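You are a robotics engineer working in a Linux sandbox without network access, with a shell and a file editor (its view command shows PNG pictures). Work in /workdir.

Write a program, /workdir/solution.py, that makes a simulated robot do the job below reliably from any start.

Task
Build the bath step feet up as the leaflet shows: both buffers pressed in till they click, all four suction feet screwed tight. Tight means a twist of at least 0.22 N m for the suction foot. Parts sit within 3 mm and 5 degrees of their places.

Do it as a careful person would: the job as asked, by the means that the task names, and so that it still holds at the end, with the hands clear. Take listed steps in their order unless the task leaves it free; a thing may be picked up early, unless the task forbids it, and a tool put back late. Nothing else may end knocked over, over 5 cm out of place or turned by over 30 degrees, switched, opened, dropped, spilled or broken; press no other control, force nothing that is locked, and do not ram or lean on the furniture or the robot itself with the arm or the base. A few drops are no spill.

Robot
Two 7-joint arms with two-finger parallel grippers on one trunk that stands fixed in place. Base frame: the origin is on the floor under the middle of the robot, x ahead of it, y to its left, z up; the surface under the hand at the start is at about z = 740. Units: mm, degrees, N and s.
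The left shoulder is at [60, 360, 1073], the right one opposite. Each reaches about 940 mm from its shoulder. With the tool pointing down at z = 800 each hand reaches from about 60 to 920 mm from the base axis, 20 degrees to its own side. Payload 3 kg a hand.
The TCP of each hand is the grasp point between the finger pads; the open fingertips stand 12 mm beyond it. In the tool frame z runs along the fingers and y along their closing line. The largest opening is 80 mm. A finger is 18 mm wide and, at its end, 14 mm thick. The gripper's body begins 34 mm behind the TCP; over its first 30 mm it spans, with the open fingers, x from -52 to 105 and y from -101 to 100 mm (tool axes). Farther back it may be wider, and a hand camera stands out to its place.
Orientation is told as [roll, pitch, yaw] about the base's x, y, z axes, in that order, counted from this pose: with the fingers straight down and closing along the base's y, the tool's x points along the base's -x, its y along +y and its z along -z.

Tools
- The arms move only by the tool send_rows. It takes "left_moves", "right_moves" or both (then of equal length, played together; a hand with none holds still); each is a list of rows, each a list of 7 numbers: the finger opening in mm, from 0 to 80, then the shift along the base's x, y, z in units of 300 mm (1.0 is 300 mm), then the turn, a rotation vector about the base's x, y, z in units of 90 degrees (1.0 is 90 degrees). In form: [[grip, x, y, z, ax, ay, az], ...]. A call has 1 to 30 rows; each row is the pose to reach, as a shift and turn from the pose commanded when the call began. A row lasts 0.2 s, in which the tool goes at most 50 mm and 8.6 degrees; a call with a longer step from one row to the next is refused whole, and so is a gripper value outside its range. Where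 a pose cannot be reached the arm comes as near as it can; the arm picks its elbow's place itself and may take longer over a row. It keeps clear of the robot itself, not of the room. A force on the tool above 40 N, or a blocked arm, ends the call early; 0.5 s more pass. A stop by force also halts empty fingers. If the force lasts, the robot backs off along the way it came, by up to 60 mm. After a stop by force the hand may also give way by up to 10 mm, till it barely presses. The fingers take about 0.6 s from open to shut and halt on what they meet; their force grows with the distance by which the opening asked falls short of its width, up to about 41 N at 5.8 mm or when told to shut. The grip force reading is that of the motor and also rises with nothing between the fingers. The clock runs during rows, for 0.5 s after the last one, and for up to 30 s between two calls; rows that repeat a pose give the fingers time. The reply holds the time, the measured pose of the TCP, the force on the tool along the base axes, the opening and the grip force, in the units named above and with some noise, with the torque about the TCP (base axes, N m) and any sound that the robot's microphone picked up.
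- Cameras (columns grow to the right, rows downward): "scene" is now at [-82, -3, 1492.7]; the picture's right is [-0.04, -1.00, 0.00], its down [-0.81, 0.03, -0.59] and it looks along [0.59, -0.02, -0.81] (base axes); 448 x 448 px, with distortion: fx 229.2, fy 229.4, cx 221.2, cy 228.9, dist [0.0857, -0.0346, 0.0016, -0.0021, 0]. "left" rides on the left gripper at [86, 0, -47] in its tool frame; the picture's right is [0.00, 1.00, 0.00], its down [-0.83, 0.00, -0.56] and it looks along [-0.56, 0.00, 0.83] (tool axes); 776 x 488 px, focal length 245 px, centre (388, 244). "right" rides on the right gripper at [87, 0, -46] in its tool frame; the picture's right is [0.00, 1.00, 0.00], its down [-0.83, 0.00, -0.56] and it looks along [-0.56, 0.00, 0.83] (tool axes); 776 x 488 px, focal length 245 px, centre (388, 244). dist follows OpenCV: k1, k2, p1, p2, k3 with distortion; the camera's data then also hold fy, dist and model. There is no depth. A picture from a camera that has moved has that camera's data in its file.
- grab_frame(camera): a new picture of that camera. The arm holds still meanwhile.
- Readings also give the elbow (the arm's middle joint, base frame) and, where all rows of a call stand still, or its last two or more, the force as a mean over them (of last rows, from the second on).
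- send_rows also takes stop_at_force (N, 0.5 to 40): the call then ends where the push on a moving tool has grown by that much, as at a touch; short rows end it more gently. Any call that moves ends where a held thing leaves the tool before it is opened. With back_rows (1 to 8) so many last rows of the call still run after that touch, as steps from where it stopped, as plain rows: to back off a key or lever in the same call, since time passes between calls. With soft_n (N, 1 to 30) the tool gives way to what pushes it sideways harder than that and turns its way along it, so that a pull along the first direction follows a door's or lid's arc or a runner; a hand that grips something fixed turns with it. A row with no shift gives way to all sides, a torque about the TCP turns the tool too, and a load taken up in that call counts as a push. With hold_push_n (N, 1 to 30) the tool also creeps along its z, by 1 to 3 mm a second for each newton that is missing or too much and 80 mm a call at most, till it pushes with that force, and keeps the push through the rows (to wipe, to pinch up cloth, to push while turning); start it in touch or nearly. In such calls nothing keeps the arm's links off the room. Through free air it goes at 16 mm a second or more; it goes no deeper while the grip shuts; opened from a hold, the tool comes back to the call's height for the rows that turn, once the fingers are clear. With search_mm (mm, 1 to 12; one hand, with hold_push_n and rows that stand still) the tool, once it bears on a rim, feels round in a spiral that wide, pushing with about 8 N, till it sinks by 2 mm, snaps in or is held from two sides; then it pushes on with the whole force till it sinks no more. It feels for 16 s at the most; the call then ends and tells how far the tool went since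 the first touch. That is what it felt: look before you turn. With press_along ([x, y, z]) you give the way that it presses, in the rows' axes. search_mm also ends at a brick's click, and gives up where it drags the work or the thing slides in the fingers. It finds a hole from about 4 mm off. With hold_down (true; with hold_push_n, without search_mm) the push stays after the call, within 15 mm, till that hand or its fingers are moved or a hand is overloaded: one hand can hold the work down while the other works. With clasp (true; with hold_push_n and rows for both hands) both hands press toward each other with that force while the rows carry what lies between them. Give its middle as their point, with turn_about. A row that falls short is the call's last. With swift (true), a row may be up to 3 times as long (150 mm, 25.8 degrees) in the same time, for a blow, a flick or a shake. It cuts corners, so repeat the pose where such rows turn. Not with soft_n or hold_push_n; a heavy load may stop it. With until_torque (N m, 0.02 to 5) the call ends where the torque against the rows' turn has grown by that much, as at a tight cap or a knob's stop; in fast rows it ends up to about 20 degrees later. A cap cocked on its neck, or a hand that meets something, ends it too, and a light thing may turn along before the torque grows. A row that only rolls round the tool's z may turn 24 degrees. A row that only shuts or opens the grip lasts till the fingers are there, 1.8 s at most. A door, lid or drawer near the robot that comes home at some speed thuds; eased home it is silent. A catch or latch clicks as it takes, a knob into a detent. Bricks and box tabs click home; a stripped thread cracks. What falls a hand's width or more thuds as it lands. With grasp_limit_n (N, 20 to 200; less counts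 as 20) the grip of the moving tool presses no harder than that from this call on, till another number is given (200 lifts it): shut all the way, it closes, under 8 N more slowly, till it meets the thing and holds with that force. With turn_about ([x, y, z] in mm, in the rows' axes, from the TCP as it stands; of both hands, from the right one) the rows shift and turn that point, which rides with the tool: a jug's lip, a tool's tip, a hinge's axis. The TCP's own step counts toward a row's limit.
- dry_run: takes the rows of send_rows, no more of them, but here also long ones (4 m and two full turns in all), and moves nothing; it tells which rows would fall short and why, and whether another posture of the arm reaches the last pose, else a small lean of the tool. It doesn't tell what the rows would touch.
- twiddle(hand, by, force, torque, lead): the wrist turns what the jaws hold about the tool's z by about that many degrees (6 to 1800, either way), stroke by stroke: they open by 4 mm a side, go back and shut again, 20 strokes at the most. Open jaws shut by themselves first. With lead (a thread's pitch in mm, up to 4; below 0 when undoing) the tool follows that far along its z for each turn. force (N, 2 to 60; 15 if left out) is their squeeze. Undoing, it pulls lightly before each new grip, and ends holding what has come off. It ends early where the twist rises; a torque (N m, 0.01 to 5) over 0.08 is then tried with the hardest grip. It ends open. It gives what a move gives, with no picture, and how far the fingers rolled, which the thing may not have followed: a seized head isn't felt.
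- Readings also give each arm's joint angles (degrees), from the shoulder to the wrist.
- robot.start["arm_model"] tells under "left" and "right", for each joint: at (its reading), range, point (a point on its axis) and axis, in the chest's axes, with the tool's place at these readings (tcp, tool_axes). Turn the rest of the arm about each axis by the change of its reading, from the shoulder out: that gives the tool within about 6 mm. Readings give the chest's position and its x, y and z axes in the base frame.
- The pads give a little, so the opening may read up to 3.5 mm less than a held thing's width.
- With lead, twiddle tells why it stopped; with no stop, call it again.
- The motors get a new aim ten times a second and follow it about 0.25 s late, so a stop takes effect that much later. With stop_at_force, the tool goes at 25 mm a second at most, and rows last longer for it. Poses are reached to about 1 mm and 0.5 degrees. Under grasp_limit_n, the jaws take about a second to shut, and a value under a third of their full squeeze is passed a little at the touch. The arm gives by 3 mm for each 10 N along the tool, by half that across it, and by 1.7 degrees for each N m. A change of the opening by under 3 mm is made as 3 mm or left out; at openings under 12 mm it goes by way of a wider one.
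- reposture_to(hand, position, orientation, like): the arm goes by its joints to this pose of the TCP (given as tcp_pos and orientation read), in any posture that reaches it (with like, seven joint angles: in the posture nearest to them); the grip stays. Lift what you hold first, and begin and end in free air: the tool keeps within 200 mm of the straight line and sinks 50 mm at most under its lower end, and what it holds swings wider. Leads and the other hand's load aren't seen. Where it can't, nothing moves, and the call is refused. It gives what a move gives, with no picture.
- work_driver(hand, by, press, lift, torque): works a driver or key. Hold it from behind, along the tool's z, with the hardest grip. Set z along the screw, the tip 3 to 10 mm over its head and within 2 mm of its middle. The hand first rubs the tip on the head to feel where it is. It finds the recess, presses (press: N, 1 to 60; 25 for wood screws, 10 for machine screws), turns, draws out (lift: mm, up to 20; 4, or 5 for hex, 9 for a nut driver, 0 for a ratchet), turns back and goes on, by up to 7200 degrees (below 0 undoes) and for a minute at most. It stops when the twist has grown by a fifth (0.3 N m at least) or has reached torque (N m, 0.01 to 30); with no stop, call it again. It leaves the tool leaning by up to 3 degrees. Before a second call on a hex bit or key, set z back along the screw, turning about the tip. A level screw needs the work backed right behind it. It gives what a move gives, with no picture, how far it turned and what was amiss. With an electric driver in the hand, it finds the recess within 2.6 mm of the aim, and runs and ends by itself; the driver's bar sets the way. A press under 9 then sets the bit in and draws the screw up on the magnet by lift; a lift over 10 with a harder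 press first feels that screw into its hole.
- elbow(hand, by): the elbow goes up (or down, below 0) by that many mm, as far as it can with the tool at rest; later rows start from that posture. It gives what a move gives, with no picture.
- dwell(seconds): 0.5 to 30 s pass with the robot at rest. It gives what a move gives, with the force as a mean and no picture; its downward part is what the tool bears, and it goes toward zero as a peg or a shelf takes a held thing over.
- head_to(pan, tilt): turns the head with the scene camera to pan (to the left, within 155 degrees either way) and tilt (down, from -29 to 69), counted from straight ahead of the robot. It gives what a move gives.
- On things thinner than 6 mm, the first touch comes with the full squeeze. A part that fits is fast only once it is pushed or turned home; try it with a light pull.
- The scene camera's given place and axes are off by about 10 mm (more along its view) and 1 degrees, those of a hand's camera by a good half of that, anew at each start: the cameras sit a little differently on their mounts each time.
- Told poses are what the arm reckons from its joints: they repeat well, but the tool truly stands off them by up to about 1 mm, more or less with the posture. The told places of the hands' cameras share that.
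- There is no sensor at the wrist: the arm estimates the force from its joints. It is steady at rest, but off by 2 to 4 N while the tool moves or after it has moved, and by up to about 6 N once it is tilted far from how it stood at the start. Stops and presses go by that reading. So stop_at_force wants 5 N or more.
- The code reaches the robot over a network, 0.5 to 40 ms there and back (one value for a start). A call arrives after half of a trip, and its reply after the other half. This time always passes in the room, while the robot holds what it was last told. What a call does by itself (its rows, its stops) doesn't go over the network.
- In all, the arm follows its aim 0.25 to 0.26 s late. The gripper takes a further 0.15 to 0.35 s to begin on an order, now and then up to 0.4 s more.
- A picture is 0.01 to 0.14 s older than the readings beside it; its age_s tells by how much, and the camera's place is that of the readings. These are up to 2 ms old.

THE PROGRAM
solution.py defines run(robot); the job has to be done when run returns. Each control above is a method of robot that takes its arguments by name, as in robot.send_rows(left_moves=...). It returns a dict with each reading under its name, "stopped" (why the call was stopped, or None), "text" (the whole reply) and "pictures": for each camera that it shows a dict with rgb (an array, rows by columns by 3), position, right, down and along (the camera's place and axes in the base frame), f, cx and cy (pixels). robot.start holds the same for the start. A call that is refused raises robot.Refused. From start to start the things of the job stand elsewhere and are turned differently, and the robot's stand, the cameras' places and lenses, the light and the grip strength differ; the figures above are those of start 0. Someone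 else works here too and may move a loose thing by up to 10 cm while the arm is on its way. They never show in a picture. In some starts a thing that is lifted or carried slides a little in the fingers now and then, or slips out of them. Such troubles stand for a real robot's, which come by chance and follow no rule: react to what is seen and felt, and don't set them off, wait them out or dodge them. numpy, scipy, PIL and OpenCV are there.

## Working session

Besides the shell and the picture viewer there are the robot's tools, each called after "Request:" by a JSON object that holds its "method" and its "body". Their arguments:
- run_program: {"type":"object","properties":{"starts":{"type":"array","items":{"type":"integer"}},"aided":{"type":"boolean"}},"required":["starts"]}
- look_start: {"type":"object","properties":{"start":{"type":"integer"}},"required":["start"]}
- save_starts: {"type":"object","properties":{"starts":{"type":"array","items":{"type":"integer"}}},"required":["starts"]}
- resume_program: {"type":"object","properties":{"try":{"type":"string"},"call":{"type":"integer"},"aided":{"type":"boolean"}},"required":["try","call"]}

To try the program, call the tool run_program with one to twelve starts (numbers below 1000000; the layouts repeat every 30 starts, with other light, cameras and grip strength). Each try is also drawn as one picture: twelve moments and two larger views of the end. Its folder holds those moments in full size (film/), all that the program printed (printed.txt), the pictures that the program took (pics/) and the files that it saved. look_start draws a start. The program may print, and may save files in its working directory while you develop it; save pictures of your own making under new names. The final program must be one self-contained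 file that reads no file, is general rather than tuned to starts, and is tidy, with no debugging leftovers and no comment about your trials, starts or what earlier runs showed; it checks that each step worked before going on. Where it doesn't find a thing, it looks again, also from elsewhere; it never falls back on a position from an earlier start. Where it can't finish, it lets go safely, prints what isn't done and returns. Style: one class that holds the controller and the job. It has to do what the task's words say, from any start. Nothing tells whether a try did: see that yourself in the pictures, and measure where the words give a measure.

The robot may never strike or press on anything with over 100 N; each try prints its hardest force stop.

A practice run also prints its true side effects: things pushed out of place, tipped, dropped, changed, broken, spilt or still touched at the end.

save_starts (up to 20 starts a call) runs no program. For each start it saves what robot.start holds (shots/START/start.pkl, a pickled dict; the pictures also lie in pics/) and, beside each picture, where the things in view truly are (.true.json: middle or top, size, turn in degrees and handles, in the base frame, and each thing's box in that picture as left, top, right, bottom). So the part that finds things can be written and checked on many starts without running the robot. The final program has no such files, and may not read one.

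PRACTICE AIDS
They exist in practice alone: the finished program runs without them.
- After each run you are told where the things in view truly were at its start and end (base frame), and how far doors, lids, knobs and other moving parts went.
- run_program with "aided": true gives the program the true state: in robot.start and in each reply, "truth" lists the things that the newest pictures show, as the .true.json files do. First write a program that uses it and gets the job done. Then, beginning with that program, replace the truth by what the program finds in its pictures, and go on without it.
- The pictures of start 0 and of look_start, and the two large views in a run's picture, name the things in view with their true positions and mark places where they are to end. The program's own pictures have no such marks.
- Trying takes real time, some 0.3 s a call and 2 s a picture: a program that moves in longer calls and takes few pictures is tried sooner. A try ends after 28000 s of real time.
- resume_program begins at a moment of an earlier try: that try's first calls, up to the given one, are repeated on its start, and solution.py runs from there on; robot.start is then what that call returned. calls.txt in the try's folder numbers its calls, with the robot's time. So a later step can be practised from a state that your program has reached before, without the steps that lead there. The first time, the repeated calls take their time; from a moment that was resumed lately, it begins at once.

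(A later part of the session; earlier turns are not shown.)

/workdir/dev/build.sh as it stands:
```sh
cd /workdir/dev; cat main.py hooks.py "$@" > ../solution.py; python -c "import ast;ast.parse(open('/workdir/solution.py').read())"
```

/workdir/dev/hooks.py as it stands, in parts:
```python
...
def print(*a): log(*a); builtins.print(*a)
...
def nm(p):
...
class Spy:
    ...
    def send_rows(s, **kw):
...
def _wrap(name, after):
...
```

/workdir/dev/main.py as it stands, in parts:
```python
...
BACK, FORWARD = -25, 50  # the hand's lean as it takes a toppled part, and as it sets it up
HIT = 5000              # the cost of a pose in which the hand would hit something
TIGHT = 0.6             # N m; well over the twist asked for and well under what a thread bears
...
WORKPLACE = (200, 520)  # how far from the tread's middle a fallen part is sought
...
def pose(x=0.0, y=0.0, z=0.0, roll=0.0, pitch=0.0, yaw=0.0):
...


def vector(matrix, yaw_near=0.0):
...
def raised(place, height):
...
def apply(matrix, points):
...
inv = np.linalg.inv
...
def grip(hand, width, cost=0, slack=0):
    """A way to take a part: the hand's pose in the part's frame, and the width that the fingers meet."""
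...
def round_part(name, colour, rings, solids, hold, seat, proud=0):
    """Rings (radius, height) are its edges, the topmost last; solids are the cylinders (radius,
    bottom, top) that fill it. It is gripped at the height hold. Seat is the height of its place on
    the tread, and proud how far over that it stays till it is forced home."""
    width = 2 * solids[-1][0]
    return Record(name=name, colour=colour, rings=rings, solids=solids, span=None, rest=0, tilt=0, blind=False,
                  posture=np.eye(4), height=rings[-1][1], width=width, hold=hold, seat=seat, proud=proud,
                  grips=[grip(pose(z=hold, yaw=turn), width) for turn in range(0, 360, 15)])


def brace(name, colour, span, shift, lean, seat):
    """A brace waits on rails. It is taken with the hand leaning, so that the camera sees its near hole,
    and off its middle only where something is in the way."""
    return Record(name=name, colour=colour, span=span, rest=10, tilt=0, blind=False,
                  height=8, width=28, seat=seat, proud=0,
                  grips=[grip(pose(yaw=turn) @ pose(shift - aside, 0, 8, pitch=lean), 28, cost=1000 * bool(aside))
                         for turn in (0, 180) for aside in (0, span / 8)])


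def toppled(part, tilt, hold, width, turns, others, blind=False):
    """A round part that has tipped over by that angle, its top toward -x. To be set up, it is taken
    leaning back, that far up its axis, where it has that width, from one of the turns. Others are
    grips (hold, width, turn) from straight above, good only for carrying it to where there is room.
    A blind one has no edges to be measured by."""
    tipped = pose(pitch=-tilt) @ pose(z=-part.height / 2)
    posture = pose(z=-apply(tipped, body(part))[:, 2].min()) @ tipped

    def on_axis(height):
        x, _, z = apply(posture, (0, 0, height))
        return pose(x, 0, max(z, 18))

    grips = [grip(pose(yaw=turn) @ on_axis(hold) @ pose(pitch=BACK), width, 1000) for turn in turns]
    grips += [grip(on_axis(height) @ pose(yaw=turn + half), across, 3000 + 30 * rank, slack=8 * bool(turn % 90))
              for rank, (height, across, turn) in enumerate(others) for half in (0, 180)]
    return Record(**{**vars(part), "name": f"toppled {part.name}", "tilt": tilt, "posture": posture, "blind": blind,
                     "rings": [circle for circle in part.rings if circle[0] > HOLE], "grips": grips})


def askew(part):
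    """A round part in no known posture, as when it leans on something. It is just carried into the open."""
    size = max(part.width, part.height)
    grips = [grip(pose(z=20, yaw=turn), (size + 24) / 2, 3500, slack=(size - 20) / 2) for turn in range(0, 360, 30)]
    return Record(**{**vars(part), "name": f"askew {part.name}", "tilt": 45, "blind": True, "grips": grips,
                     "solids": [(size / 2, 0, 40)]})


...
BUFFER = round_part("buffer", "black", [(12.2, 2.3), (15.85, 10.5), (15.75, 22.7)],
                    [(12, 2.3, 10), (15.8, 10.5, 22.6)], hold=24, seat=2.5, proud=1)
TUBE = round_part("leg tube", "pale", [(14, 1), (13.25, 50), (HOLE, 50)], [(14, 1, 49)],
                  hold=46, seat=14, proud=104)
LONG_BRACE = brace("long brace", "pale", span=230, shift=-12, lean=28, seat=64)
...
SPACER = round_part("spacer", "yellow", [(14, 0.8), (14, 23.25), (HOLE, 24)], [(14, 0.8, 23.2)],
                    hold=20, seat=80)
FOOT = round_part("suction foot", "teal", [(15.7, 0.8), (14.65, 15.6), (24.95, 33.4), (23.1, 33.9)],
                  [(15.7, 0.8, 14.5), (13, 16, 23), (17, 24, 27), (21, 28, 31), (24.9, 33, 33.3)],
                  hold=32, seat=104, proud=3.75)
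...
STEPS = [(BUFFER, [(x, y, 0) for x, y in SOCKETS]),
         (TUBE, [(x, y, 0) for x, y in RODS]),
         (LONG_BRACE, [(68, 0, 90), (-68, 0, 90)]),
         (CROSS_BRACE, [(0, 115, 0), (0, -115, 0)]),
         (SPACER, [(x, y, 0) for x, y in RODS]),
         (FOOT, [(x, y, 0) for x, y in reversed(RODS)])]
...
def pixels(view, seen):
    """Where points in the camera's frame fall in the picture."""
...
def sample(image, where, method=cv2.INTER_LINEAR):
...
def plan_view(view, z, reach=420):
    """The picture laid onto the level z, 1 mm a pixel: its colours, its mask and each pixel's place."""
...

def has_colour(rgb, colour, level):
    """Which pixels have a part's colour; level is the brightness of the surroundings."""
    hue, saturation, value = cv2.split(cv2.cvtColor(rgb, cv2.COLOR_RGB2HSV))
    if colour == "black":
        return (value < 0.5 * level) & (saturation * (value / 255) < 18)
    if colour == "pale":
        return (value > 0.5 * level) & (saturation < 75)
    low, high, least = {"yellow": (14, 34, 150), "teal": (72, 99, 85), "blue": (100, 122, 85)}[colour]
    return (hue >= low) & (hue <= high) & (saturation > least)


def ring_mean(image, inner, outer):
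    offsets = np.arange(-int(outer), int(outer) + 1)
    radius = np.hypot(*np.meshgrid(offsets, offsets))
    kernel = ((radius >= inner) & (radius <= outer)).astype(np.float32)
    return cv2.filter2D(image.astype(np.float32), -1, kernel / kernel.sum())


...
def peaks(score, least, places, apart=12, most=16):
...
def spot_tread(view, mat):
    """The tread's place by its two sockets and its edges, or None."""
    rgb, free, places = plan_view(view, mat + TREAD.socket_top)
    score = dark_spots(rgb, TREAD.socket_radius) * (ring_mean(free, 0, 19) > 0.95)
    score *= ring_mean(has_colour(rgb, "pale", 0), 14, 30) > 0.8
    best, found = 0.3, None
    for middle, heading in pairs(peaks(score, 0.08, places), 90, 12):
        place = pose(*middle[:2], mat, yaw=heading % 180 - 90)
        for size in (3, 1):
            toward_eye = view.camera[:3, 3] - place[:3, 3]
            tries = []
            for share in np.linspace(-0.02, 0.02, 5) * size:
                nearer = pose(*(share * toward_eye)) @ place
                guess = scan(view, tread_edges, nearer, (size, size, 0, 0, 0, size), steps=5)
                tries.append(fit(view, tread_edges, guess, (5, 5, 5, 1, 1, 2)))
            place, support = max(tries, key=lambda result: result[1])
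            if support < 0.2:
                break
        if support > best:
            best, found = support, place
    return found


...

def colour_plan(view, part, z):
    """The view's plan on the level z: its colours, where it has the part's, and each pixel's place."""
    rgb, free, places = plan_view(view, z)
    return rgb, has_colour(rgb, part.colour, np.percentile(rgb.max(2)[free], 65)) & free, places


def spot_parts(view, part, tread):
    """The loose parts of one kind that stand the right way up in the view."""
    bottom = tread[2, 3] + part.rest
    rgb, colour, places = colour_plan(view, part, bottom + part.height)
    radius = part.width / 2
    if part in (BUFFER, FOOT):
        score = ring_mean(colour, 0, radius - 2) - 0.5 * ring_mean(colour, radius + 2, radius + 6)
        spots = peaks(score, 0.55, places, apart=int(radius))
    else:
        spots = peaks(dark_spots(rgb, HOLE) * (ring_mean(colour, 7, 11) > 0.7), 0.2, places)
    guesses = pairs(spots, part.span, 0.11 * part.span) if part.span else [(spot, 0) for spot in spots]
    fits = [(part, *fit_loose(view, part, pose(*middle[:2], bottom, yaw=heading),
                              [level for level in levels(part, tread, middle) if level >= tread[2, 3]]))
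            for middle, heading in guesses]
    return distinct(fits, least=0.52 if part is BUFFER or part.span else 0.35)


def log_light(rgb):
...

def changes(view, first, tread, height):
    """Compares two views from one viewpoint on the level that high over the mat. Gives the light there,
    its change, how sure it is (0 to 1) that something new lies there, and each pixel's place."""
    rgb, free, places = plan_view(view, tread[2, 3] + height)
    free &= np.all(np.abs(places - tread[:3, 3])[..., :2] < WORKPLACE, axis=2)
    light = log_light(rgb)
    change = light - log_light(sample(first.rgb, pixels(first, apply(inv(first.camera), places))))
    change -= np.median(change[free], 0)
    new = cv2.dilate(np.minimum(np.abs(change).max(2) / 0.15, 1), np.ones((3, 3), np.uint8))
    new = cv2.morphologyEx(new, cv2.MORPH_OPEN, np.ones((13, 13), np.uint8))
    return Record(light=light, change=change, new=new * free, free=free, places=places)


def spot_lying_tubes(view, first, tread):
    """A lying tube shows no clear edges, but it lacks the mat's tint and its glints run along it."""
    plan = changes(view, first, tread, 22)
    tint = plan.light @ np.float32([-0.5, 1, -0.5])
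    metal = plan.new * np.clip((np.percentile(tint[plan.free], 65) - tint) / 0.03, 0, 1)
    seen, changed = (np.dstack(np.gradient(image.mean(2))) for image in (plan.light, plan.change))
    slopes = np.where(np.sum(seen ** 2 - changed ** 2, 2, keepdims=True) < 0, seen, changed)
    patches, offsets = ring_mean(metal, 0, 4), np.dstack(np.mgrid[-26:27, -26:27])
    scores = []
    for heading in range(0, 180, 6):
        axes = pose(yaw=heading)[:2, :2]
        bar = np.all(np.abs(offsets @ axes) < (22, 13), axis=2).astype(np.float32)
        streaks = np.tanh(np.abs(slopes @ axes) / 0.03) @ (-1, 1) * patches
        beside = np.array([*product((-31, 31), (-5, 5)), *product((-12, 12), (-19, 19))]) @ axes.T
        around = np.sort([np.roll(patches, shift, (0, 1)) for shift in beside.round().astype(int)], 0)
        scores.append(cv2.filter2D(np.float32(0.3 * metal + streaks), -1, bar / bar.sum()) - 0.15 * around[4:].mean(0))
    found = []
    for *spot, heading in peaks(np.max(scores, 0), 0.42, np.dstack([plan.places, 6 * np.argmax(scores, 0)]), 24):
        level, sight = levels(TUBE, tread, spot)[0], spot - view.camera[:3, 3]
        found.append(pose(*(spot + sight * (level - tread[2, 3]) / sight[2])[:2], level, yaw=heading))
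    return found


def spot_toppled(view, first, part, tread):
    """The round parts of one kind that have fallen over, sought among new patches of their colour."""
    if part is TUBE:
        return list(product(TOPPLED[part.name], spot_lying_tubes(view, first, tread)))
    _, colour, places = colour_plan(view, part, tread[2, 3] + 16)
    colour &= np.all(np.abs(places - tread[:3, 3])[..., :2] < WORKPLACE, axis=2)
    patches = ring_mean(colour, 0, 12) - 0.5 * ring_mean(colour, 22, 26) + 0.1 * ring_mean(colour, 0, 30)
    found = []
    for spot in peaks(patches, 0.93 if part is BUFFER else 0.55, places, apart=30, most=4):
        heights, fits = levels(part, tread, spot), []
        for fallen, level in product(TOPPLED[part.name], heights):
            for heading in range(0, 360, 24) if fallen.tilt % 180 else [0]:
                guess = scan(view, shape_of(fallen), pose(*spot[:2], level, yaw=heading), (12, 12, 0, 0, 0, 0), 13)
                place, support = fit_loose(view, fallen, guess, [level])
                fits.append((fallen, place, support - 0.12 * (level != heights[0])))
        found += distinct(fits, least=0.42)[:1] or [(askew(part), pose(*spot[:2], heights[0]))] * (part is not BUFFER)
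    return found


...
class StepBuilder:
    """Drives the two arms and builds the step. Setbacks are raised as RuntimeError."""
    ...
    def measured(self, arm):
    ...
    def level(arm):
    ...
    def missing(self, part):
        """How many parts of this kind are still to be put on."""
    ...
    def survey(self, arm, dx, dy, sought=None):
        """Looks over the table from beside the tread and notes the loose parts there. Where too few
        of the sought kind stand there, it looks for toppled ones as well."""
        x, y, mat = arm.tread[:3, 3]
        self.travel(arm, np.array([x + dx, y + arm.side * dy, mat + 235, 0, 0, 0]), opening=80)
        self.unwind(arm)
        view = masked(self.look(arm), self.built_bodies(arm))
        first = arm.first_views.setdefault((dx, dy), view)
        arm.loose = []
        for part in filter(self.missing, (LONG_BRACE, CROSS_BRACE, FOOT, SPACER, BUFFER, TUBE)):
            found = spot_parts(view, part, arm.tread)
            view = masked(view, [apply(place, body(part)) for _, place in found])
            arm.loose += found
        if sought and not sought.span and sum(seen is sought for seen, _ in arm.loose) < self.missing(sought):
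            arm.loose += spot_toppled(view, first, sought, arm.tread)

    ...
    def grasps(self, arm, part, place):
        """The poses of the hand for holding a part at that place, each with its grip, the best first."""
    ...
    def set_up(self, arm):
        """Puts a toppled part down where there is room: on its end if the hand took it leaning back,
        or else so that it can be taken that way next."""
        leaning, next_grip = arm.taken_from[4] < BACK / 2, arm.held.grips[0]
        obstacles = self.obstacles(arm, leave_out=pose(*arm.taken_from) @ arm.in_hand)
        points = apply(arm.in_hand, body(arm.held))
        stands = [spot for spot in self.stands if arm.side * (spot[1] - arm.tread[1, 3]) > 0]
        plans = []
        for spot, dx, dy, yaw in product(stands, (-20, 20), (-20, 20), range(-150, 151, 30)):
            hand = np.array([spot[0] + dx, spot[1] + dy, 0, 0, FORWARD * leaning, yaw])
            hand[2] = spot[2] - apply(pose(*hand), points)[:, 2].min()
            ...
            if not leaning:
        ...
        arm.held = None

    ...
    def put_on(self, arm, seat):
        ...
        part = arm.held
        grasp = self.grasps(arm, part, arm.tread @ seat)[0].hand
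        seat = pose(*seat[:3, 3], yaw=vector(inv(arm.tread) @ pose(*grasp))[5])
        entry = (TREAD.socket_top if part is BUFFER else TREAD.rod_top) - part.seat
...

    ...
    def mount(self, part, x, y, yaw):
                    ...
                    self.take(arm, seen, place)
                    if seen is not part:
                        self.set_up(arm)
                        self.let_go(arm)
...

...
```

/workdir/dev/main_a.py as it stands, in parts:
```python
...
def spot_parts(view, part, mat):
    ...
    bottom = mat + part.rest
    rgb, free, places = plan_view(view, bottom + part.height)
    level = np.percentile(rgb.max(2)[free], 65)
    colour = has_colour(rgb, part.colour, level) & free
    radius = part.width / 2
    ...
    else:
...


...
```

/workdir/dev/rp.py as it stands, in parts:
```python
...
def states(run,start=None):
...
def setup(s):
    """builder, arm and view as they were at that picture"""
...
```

```bash
cd /workdir/dev; python - <<'E'
s=open('main.py').read()
def rep(a,b):
    global s
    assert s.count(a)==1,(s.count(a),a); s=s.replace(a,b)
i=s.index('def changes('); j=s.index('def spot_lying_tubes(')
s=s[:i]+'''def changes(view, first, tread, height):
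    """Compares a view with the first one from its viewpoint, on the level that high over the mat. Gives
    the plan with its light, the light's change, and how likely (0 to 1) it shows no fixed thing."""
    rgb, free, places = plan_view(view, tread[2, 3] + height)
    free &= np.all(np.abs(places - tread[:3, 3])[..., :2] < WORKPLACE, axis=2)
    light, before = log_light(rgb), pixels(first, apply(inv(first.camera), places))
    change = light - log_light(sample(first.rgb, before))
    change -= np.median(change[free], 0)
    new = cv2.dilate(np.minimum(np.abs(change).max(2) / 0.15, 1), np.ones((3, 3), np.uint8))
    new[sample(first.cover, before, cv2.INTER_NEAREST) > 0] = 1
    new = cv2.morphologyEx(new, cv2.MORPH_OPEN, np.ones((13, 13), np.uint8))
    return Record(rgb=rgb, free=free, places=places, light=light, change=change, new=new * free)


'''+s[j:]
rep('''    _, colour, places = colour_plan(view, part, tread[2, 3] + 16)
    colour &= np.all(np.abs(places - tread[:3, 3])[..., :2] < WORKPLACE, axis=2)
''','''    plan = changes(view, first, tread, 16)
    colour = has_colour(plan.rgb, part.colour, plan.free) & (plan.new > 0.5)
''')
rep("peaks(patches, 0.93 if part is BUFFER else 0.55, places, apart=30, most=4)","peaks(patches, 0.8 if part is BUFFER else 0.55, plan.places, apart=30, most=4)")
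rep(" or [(askew(part), pose(*spot[:2], heights[0]))] * (part is not BUFFER)"," or [(askew(part), pose(*spot[:2], heights[0]))]")
i=s.index('def colour_plan('); j=s.index('def spot_parts(')
s=s[:i]+s[j:]
rep('''    rgb, colour, places = colour_plan(view, part, bottom + part.height)
    radius = part.width / 2
''','''    rgb, free, places = plan_view(view, bottom + part.height)
    colour, radius = has_colour(rgb, part.colour, free), part.width / 2
''')
i=s.index('def has_colour('); j=s.index('def ring_mean(')
s=s[:i]+'''def has_colour(rgb, colour, free):
    """Which of the free pixels have a part's colour."""
    hue, saturation, value = cv2.split(cv2.cvtColor(rgb, cv2.COLOR_RGB2HSV))
    dark = value < 0.5 * np.percentile(value[free], 65)
    if colour == "black":
        return free & dark & (saturation * (value / 255) < 18)
    if colour == "pale":
        return free & ~dark & (saturation < 75)
    low, high, least = {"yellow": (14, 34, 150), "teal": (72, 99, 85), "blue": (100, 122, 85)}[colour]
    return free & (hue >= low) & (hue <= high) & (saturation > least)


'''+s[j:]
rep('''    score *= ring_mean(has_colour(rgb, "pale", 0), 14, 30) > 0.8
''','''    score *= ring_mean(cv2.cvtColor(rgb, cv2.COLOR_RGB2HSV)[..., 1] < 75, 14, 30) > 0.8
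''')
rep('''        first = arm.first_views.setdefault((dx, dy), view)
        arm.loose = []
''','''        arm.loose = []
''')
rep('''            arm.loose += found
''','''            arm.loose += found
        first = arm.first_views.setdefault((dx, dy), view)
''')
open('main.py','w').write(s)
E
cat > t42.py <<'E'
from rp import *
def run_case(run,st,kinds):
    L=[s for s in states(run,st).values() if s['who'].startswith('survey')]
    firsts={}; seen=set()
    for s in L:
        b,arm,v=setup(s); b.travel=lambda *a,**k:None; key=(arm.name,tuple(np.round((arm.aim[:2]-arm.tread[:2,3])/10)))
        kind=next(p for p,_ in STEPS if b.missing(p))
        if key not in firsts:
            if not b.built and s['n']<30 or run==23: b.survey(arm,0,0); firsts[key]=arm.first_views[(0,0)]
            continue
        if kind not in kinds: continue
        T=[(t['centre'],t['tilt']) for t in s['truth'] or [] if kind.name in t['name'] and t['tilt']>8 and not (t['tilt']>175 and kind in (TUBE,SPACER))]
        k2=(key,str(T),kind.name)
        if k2 in seen or (not T and kind is not BUFFER): continue
        seen.add(k2); arm.first_views={(0,0):firsts[key]}; b.survey(arm,0,0,sought=kind)
        F=[(p.name[:9],*vector(q)[[0,1,2,5]].round()) for p,q in arm.loose if p.tilt]
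        if T or F: print(st,s['n'],key[0][0],kind.name,T,F,flush=True)
for st in eval(sys.argv[1]): run_case(22 if st>30 else 20,st,(BUFFER,TUBE,SPACER,FOOT))
E
(python t42.py "range(38,45)" > /tmp/a.txt 2>&1 & python t42.py "[*range(45,50),4,12]" > /tmp/b.txt 2>&1; wait); cat /tmp/a.txt /tmp/b.txt | cut -c1-220
```

```text
38 87 l leg tube [([485.0, 227.0, 766.0], 90)] [('toppled l', 487.0, 227.0, 752.0, 18.0)]
38 148 l leg tube [([486.0, 226.0, 766.0], 90)] [('toppled l', 486.0, 227.0, 752.0, 18.0)]
38 336 l spacer [([630.0, 225.0, 766.0], 90)] [('toppled s', 631.0, 225.0, 752.0, -131.0)]
38 396 r spacer [([630.0, 225.0, 766.0], 90)] []
38 459 r suction foot [([589.0, -433.0, 771.0], 74)] [('askew suc', 588.0, -431.0, 753.0, 0.0)]
38 508 r suction foot [([588.0, -433.0, 771.0], 75)] [('toppled s', 588.0, -433.0, 753.0, 78.0)]
40 87 l leg tube [([482.0, 155.0, 766.0], 90)] [('toppled l', 482.0, 154.0, 751.0, 120.0)]
41 87 l leg tube [([482.0, 229.0, 766.0], 90)] [('toppled l', 480.0, 228.0, 752.0, 90.0)]
41 158 l leg tube [([544.0, 162.0, 766.0], 90), ([485.0, 230.0, 766.0], 90)] [('toppled l', 544.0, 162.0, 752.0, 54.0), ('toppled l', 483.0, 229.0, 752.0, 96.0)]
41 168 l leg tube [([544.0, 162.0, 766.0], 90), ([462.0, 204.0, 766.0], 90)] [('toppled l', 544.0, 162.0, 752.0, 54.0), ('toppled l', 463.0, 203.0, 752.0, 30.0)]
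41 178 l leg tube [([544.0, 162.0, 766.0], 90)] [('toppled l', 544.0, 162.0, 752.0, 54.0)]
41 222 l leg tube [([572.0, 205.0, 766.0], 90)] [('toppled l', 571.0, 208.0, 752.0, 30.0)]
41 368 l spacer [([631.0, 227.0, 766.0], 90)] [('toppled s', 632.0, 226.0, 752.0, 48.0)]
41 461 r suction foot [([470.0, -419.0, 772.0], 74)] [('toppled s', 471.0, -418.0, 753.0, 166.0)]
41 619 r suction foot [([512.0, -365.0, 771.0], 73)] [('toppled s', 512.0, -365.0, 753.0, -36.0)]
42 87 l leg tube [([481.0, 164.0, 766.0], 90)] [('toppled l', 480.0, 163.0, 752.0, 90.0)]
42 186 l leg tube [([574.0, 206.0, 766.0], 90)] [('toppled l', 573.0, 210.0, 752.0, 30.0)]
42 344 l spacer [([632.0, 226.0, 766.0], 90)] [('toppled s', 632.0, 226.0, 752.0, 44.0)]
42 437 r suction foot [([466.0, -418.0, 772.0], 74)] [('toppled s', 467.0, -418.0, 754.0, 166.0)]
42 595 r suction foot [([501.0, -426.0, 771.0], 75)] [('toppled s', 501.0, -426.0, 754.0, 90.0)]
44 87 l leg tube [([555.0, 226.0, 766.0], 90)] [('toppled l', 556.0, 230.0, 752.0, 18.0)]
44 393 r suction foot [([680.0, -369.0, 774.0], 61)] [('askew suc', 673.0, -370.0, 753.0, 0.0)]
44 442 r suction foot [([680.0, -367.0, 773.0], 60)] [('askew suc', 673.0, -368.0, 753.0, 0.0)]
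44 540 r suction foot [([680.0, -367.0, 773.0], 61)] [('askew suc', 673.0, -367.0, 753.0, 0.0)]
44 543 l suction foot [([680.0, -367.0, 773.0], 61)] []
46 97 l leg tube [([479.0, 166.0, 766.0], 90)] [('toppled l', 477.0, 165.0, 752.0, 90.0)]
46 180 l leg tube [([479.0, 166.0, 766.0], 90), ([487.0, 91.0, 796.0], 12)] [('toppled l', 476.0, 165.0, 752.0, 90.0)]
46 190 l leg tube [([462.0, 203.0, 766.0], 90), ([486.0, 91.0, 796.0], 12)] [('toppled l', 460.0, 206.0, 752.0, 30.0)]
46 197 l leg tube [([462.0, 203.0, 766.0], 90), ([487.0, 91.0, 796.0], 11)] [('toppled l', 461.0, 204.0, 752.0, 30.0)]
46 200 r leg tube [([462.0, 203.0, 766.0], 90), ([487.0, 91.0, 796.0], 11)] []
46 213 l leg tube [([529.0, 206.0, 766.0], 90), ([487.0, 91.0, 796.0], 11)] [('toppled l', 528.0, 205.0, 752.0, 150.0)]
46 223 l leg tube [([487.0, 91.0, 796.0], 11)] []
47 89 l leg tube [([484.0, 163.0, 766.0], 90)] [('toppled l', 485.0, 163.0, 752.0, 18.0)]
47 201 l leg tube [([500.0, 206.0, 766.0], 90)] [('toppled l', 500.0, 209.0, 752.0, 0.0)]
47 416 r suction foot [([470.0, -415.0, 772.0], 74)] [('toppled s', 471.0, -415.0, 753.0, 180.0)]
48 91 l leg tube [([487.0, 227.0, 766.0], 90)] [('toppled l', 487.0, 226.0, 753.0, 18.0)]
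48 121 l leg tube [([487.0, 226.0, 766.0], 90)] [('toppled l', 487.0, 226.0, 753.0, 18.0)]
48 468 r suction foot [([582.0, -285.0, 771.0], 75)] [('askew suc', 600.0, -286.0, 753.0, 0.0)]
48 626 r suction foot [([493.0, -435.0, 772.0], 74)] [('toppled s', 493.0, -434.0, 753.0, -30.0)]
49 95 l leg tube [([483.0, 227.0, 766.0], 90)] [('toppled l', 483.0, 228.0, 752.0, 30.0)]
49 136 l leg tube [([482.0, 226.0, 766.0], 90), ([517.0, 248.0, 772.0], 76)] [('toppled l', 517.0, 243.0, 752.0, 126.0), ('toppled l', 483.0, 225.0, 752.0, 30.0)]
49 176 l leg tube [([472.0, 218.0, 766.0], 90)] [('toppled l', 470.0, 216.0, 752.0, 126.0)]
4 51 r buffer [] [('askew buf', 668.0, -248.0, 753.0, 0.0)]
12 55 r buffer [] [('toppled b', 665.0, -247.0, 753.0, 135.0)]
```

```bash
cd /workdir/dev; python - <<'E'
s=open('main.py').read()
def rep(a,b):
    global s
    assert s.count(a)==1,(s.count(a),a); s=s.replace(a,b)
rep('''HIT = 5000 ''','''DETOUR = 1000           # the least cost of a grip after which the part has to be put down and taken anew
HIT = 5000 ''')
rep('''    bottom, top) that fill it. It is gripped at the height hold. Seat is the height of its place on
    the tread, and proud how far over that it stays till it is forced home."""
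    width = 2 * solids[-1][0]
''','''    bottom, top) that fill it. It is gripped at the height hold, and with the hand leaning only where
    it is hemmed in. Seat is the height of its place on the tread, and proud how far over that it stays
    till it is forced home."""
    width = 2 * solids[-1][0]
    grips = [grip(pose(z=hold, pitch=lean, yaw=turn), width, cost)
             for lean, cost in ((0, 0), (35, 2 * DETOUR)) for turn in range(0, 360, 15)]
''')
rep('''hold=hold, seat=seat, proud=proud,
                  grips=[grip(pose(z=hold, yaw=turn), width) for turn in range(0, 360, 15)])''','''hold=hold, seat=seat, proud=proud,
                  grips=grips)''')
rep("cost=1000 * bool(aside))","cost=500 * bool(aside))")
rep("pose(pitch=BACK), width, 1000)","pose(pitch=BACK), width, DETOUR)")
rep("across, 3000 + 30 * rank, slack=8 * bool(turn % 90))","across, 3 * DETOUR + 30 * rank, 8 * bool(turn % 90))")
rep('''    grips = [grip(pose(z=20, yaw=turn), (size + 24) / 2, 3500, slack=(size - 20) / 2) for turn in range(0, 360, 30)]''',
'''    grips = [grip(pose(z=20, yaw=turn), (size + 24) / 2, 3.5 * DETOUR, (size - 20) / 2) for turn in range(0, 360, 30)]''')
rep('''        """Puts a toppled part down where there is room: on its end if the hand took it leaning back,
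        or else so that it can be taken that way next."""''','''        """Puts the held part down where there is room: tipped onto its end if the hand took it leaning
        back, or else as it is, so that it can be taken in a better way next."""''')
rep("0, 0, FORWARD * leaning, yaw])","0, 0, FORWARD if leaning else arm.taken_from[4], yaw])")
rep("                    if seen is not part:\n","                    if arm.grip.cost >= DETOUR:\n")
rep("        grasp = self.grasps(arm, part, arm.tread @ seat)[0].hand\n","        grasp = next(plan.hand for plan in self.grasps(arm, part, arm.tread @ seat) if plan.grip.cost == arm.grip.cost)\n")
open('main.py','w').write(s)
E
cat > t43.py <<'E'
from rp import *
for run,st,sel in ((23,63,lambda L:L[6:10]+L[-3:-1]),(22,46,lambda L:[s for s in L if s['n']>=223 and s['arm']['name']=='left'][:4]),(23,61,lambda L:L[8:10])):
    L=[s for s in states(run,st).values() if s['who'].startswith('survey')]
    for s in sel(L):
        b,arm,v=setup(s); b.travel=lambda *a,**k:None; b.survey(arm,0,0); t=time.time()
        print(st,arm.aim[:2].round(),[(t['centre'],t['tilt']) for t in s['truth'] if t['name']=='leg tube' and t['centre'][2]>793],
          [(vector(q)[:3].round(),int(g.cost),g.hand.round()) for p,q in arm.loose if p is TUBE and q[1,3]<112 for g in b.grasps(arm,p,q)[:1]],f'{time.time()-t:.1f}')
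E
python t43.py
```

```text
63 [501. -25.] [([488.0, 92.0, 796.0], 11)] [(array([536.,  76., 757.]), 201, array([536.,  76., 803.,   0.,   0.,  45.]))] 0.2
63 [531. 245.] [([488.0, 92.0, 796.0], 11)] [(array([536.,  77., 757.]), 191, array([536.,  77., 803.,   0.,   0.,  45.]))] 0.1
63 [501. -25.] [([488.0, 92.0, 796.0], 11)] [(array([536.,  76., 757.]), 203, array([536.,  76., 803.,   0.,   0., -30.])), (array([489.,  87., 771.]), 2484, array([489.,  87., 817.,   0.,  35.,  45.]))] 0.4
63 [531. 245.] [([488.0, 92.0, 796.0], 11)] [(array([536.,  77., 757.]), 189, array([536.,  77., 803.,   0.,   0.,  45.]))] 0.1
63 [471. 335.] [([488.0, 92.0, 796.0], 11)] [] 0.0
63 [601. 135.] [([488.0, 92.0, 796.0], 11)] [(array([535.,  74., 757.]), 282, array([535.,  74., 803.,   0.,   0.,  45.]))] 0.1
46 [530. 246.] [([487.0, 91.0, 796.0], 11)] [] 0.0
61 [500. -25.] [([602.0, 103.0, 797.0], 1)] [] 0.0
61 [530. 245.] [([602.0, 103.0, 797.0], 0)] [(array([601., 103., 771.]), 184, array([601., 103., 817.,   0.,   0., -15.]))] 0.2
```

```bash
cd /workdir/dev; cat > x5.py <<'E'

def inject(b, todo, rng):
    inner = StepBuilder.put_on
    def put_on(s, arm, seat):
        part = arm.held
        if len(s.built) not in todo: return inner(s, arm, seat)
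        r = int(rng.choice(todo.pop(len(s.built))))
        grasp = next(p.hand for p in s.grasps(arm, part, arm.tread @ seat) if p.grip.cost == arm.grip.cost)
        target = raised(grasp, s.level(arm) - grasp[2]); path = [arm.aim]
        for t in (raised(arm.aim, s.level(arm) - arm.aim[2]), target):
            gap = t - path[-1]; n = np.ceil(max(np.linalg.norm(gap[:3]) / 45, np.linalg.norm(gap[3:]) / 8))
            path += list(np.linspace(path[-1], t, int(n) + 1)[1:])
        path = (path[1:] + path[-1:] * 3)[:r + 2]
        rows = [s.row(arm, p) for p in path]
        for row in rows[r - 1:]: row[0] = part.width + 17.0
        arm.held = None
        s.reading.update(s.robot.send_rows(**{arm.name + '_moves': rows})); arm.aim = s.measured(arm); arm.opening = part.width + 17
        raise RuntimeError(f"INJECTED {part.name} r{r}")
    StepBuilder.put_on = put_on
    _wrap('set_up', lambda s, r, arm: (arm.taken_from.round(), '->', arm.aim.round()))
    _wrap('find', lambda s, r, part: (nm(r[1]), vector(r[2]).round(), [(t['name'], t['centre'], t['tilt']) for t in s.robot.truth or [] if t['tilt'] > 8]))
E
cat > x5a.py <<'E'

def job(b):
    rng = np.random.default_rng(int(abs(sum(b.robot.start['left_tcp_pos'])) * 10))
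    inject(b, {int(rng.integers(2)): [3, 4, 5, 6], int(rng.integers(2, 6)): [6, 7, 7, 8], int(rng.integers(6, 8)): [4, 6, 7, 8]}, rng)
    inner = StepBuilder.mount
    def mount(s, part, *a):
        if len(s.built) == 8: raise LookupError('EXPERIMENT OVER')
        if part is LONG_BRACE or len(s.built) < 6:
            try: return inner(s, part, *a)
            except (RuntimeError, LookupError) as e:
                if part is not BUFFER: raise
                print('SKIP buffer', e); s.built.append((part, pose(a[0], a[1], part.seat)))
    StepBuilder.mount = mount
    b.run()
E
sh build.sh x5.py x5a.py
```

```text
(no output)
```

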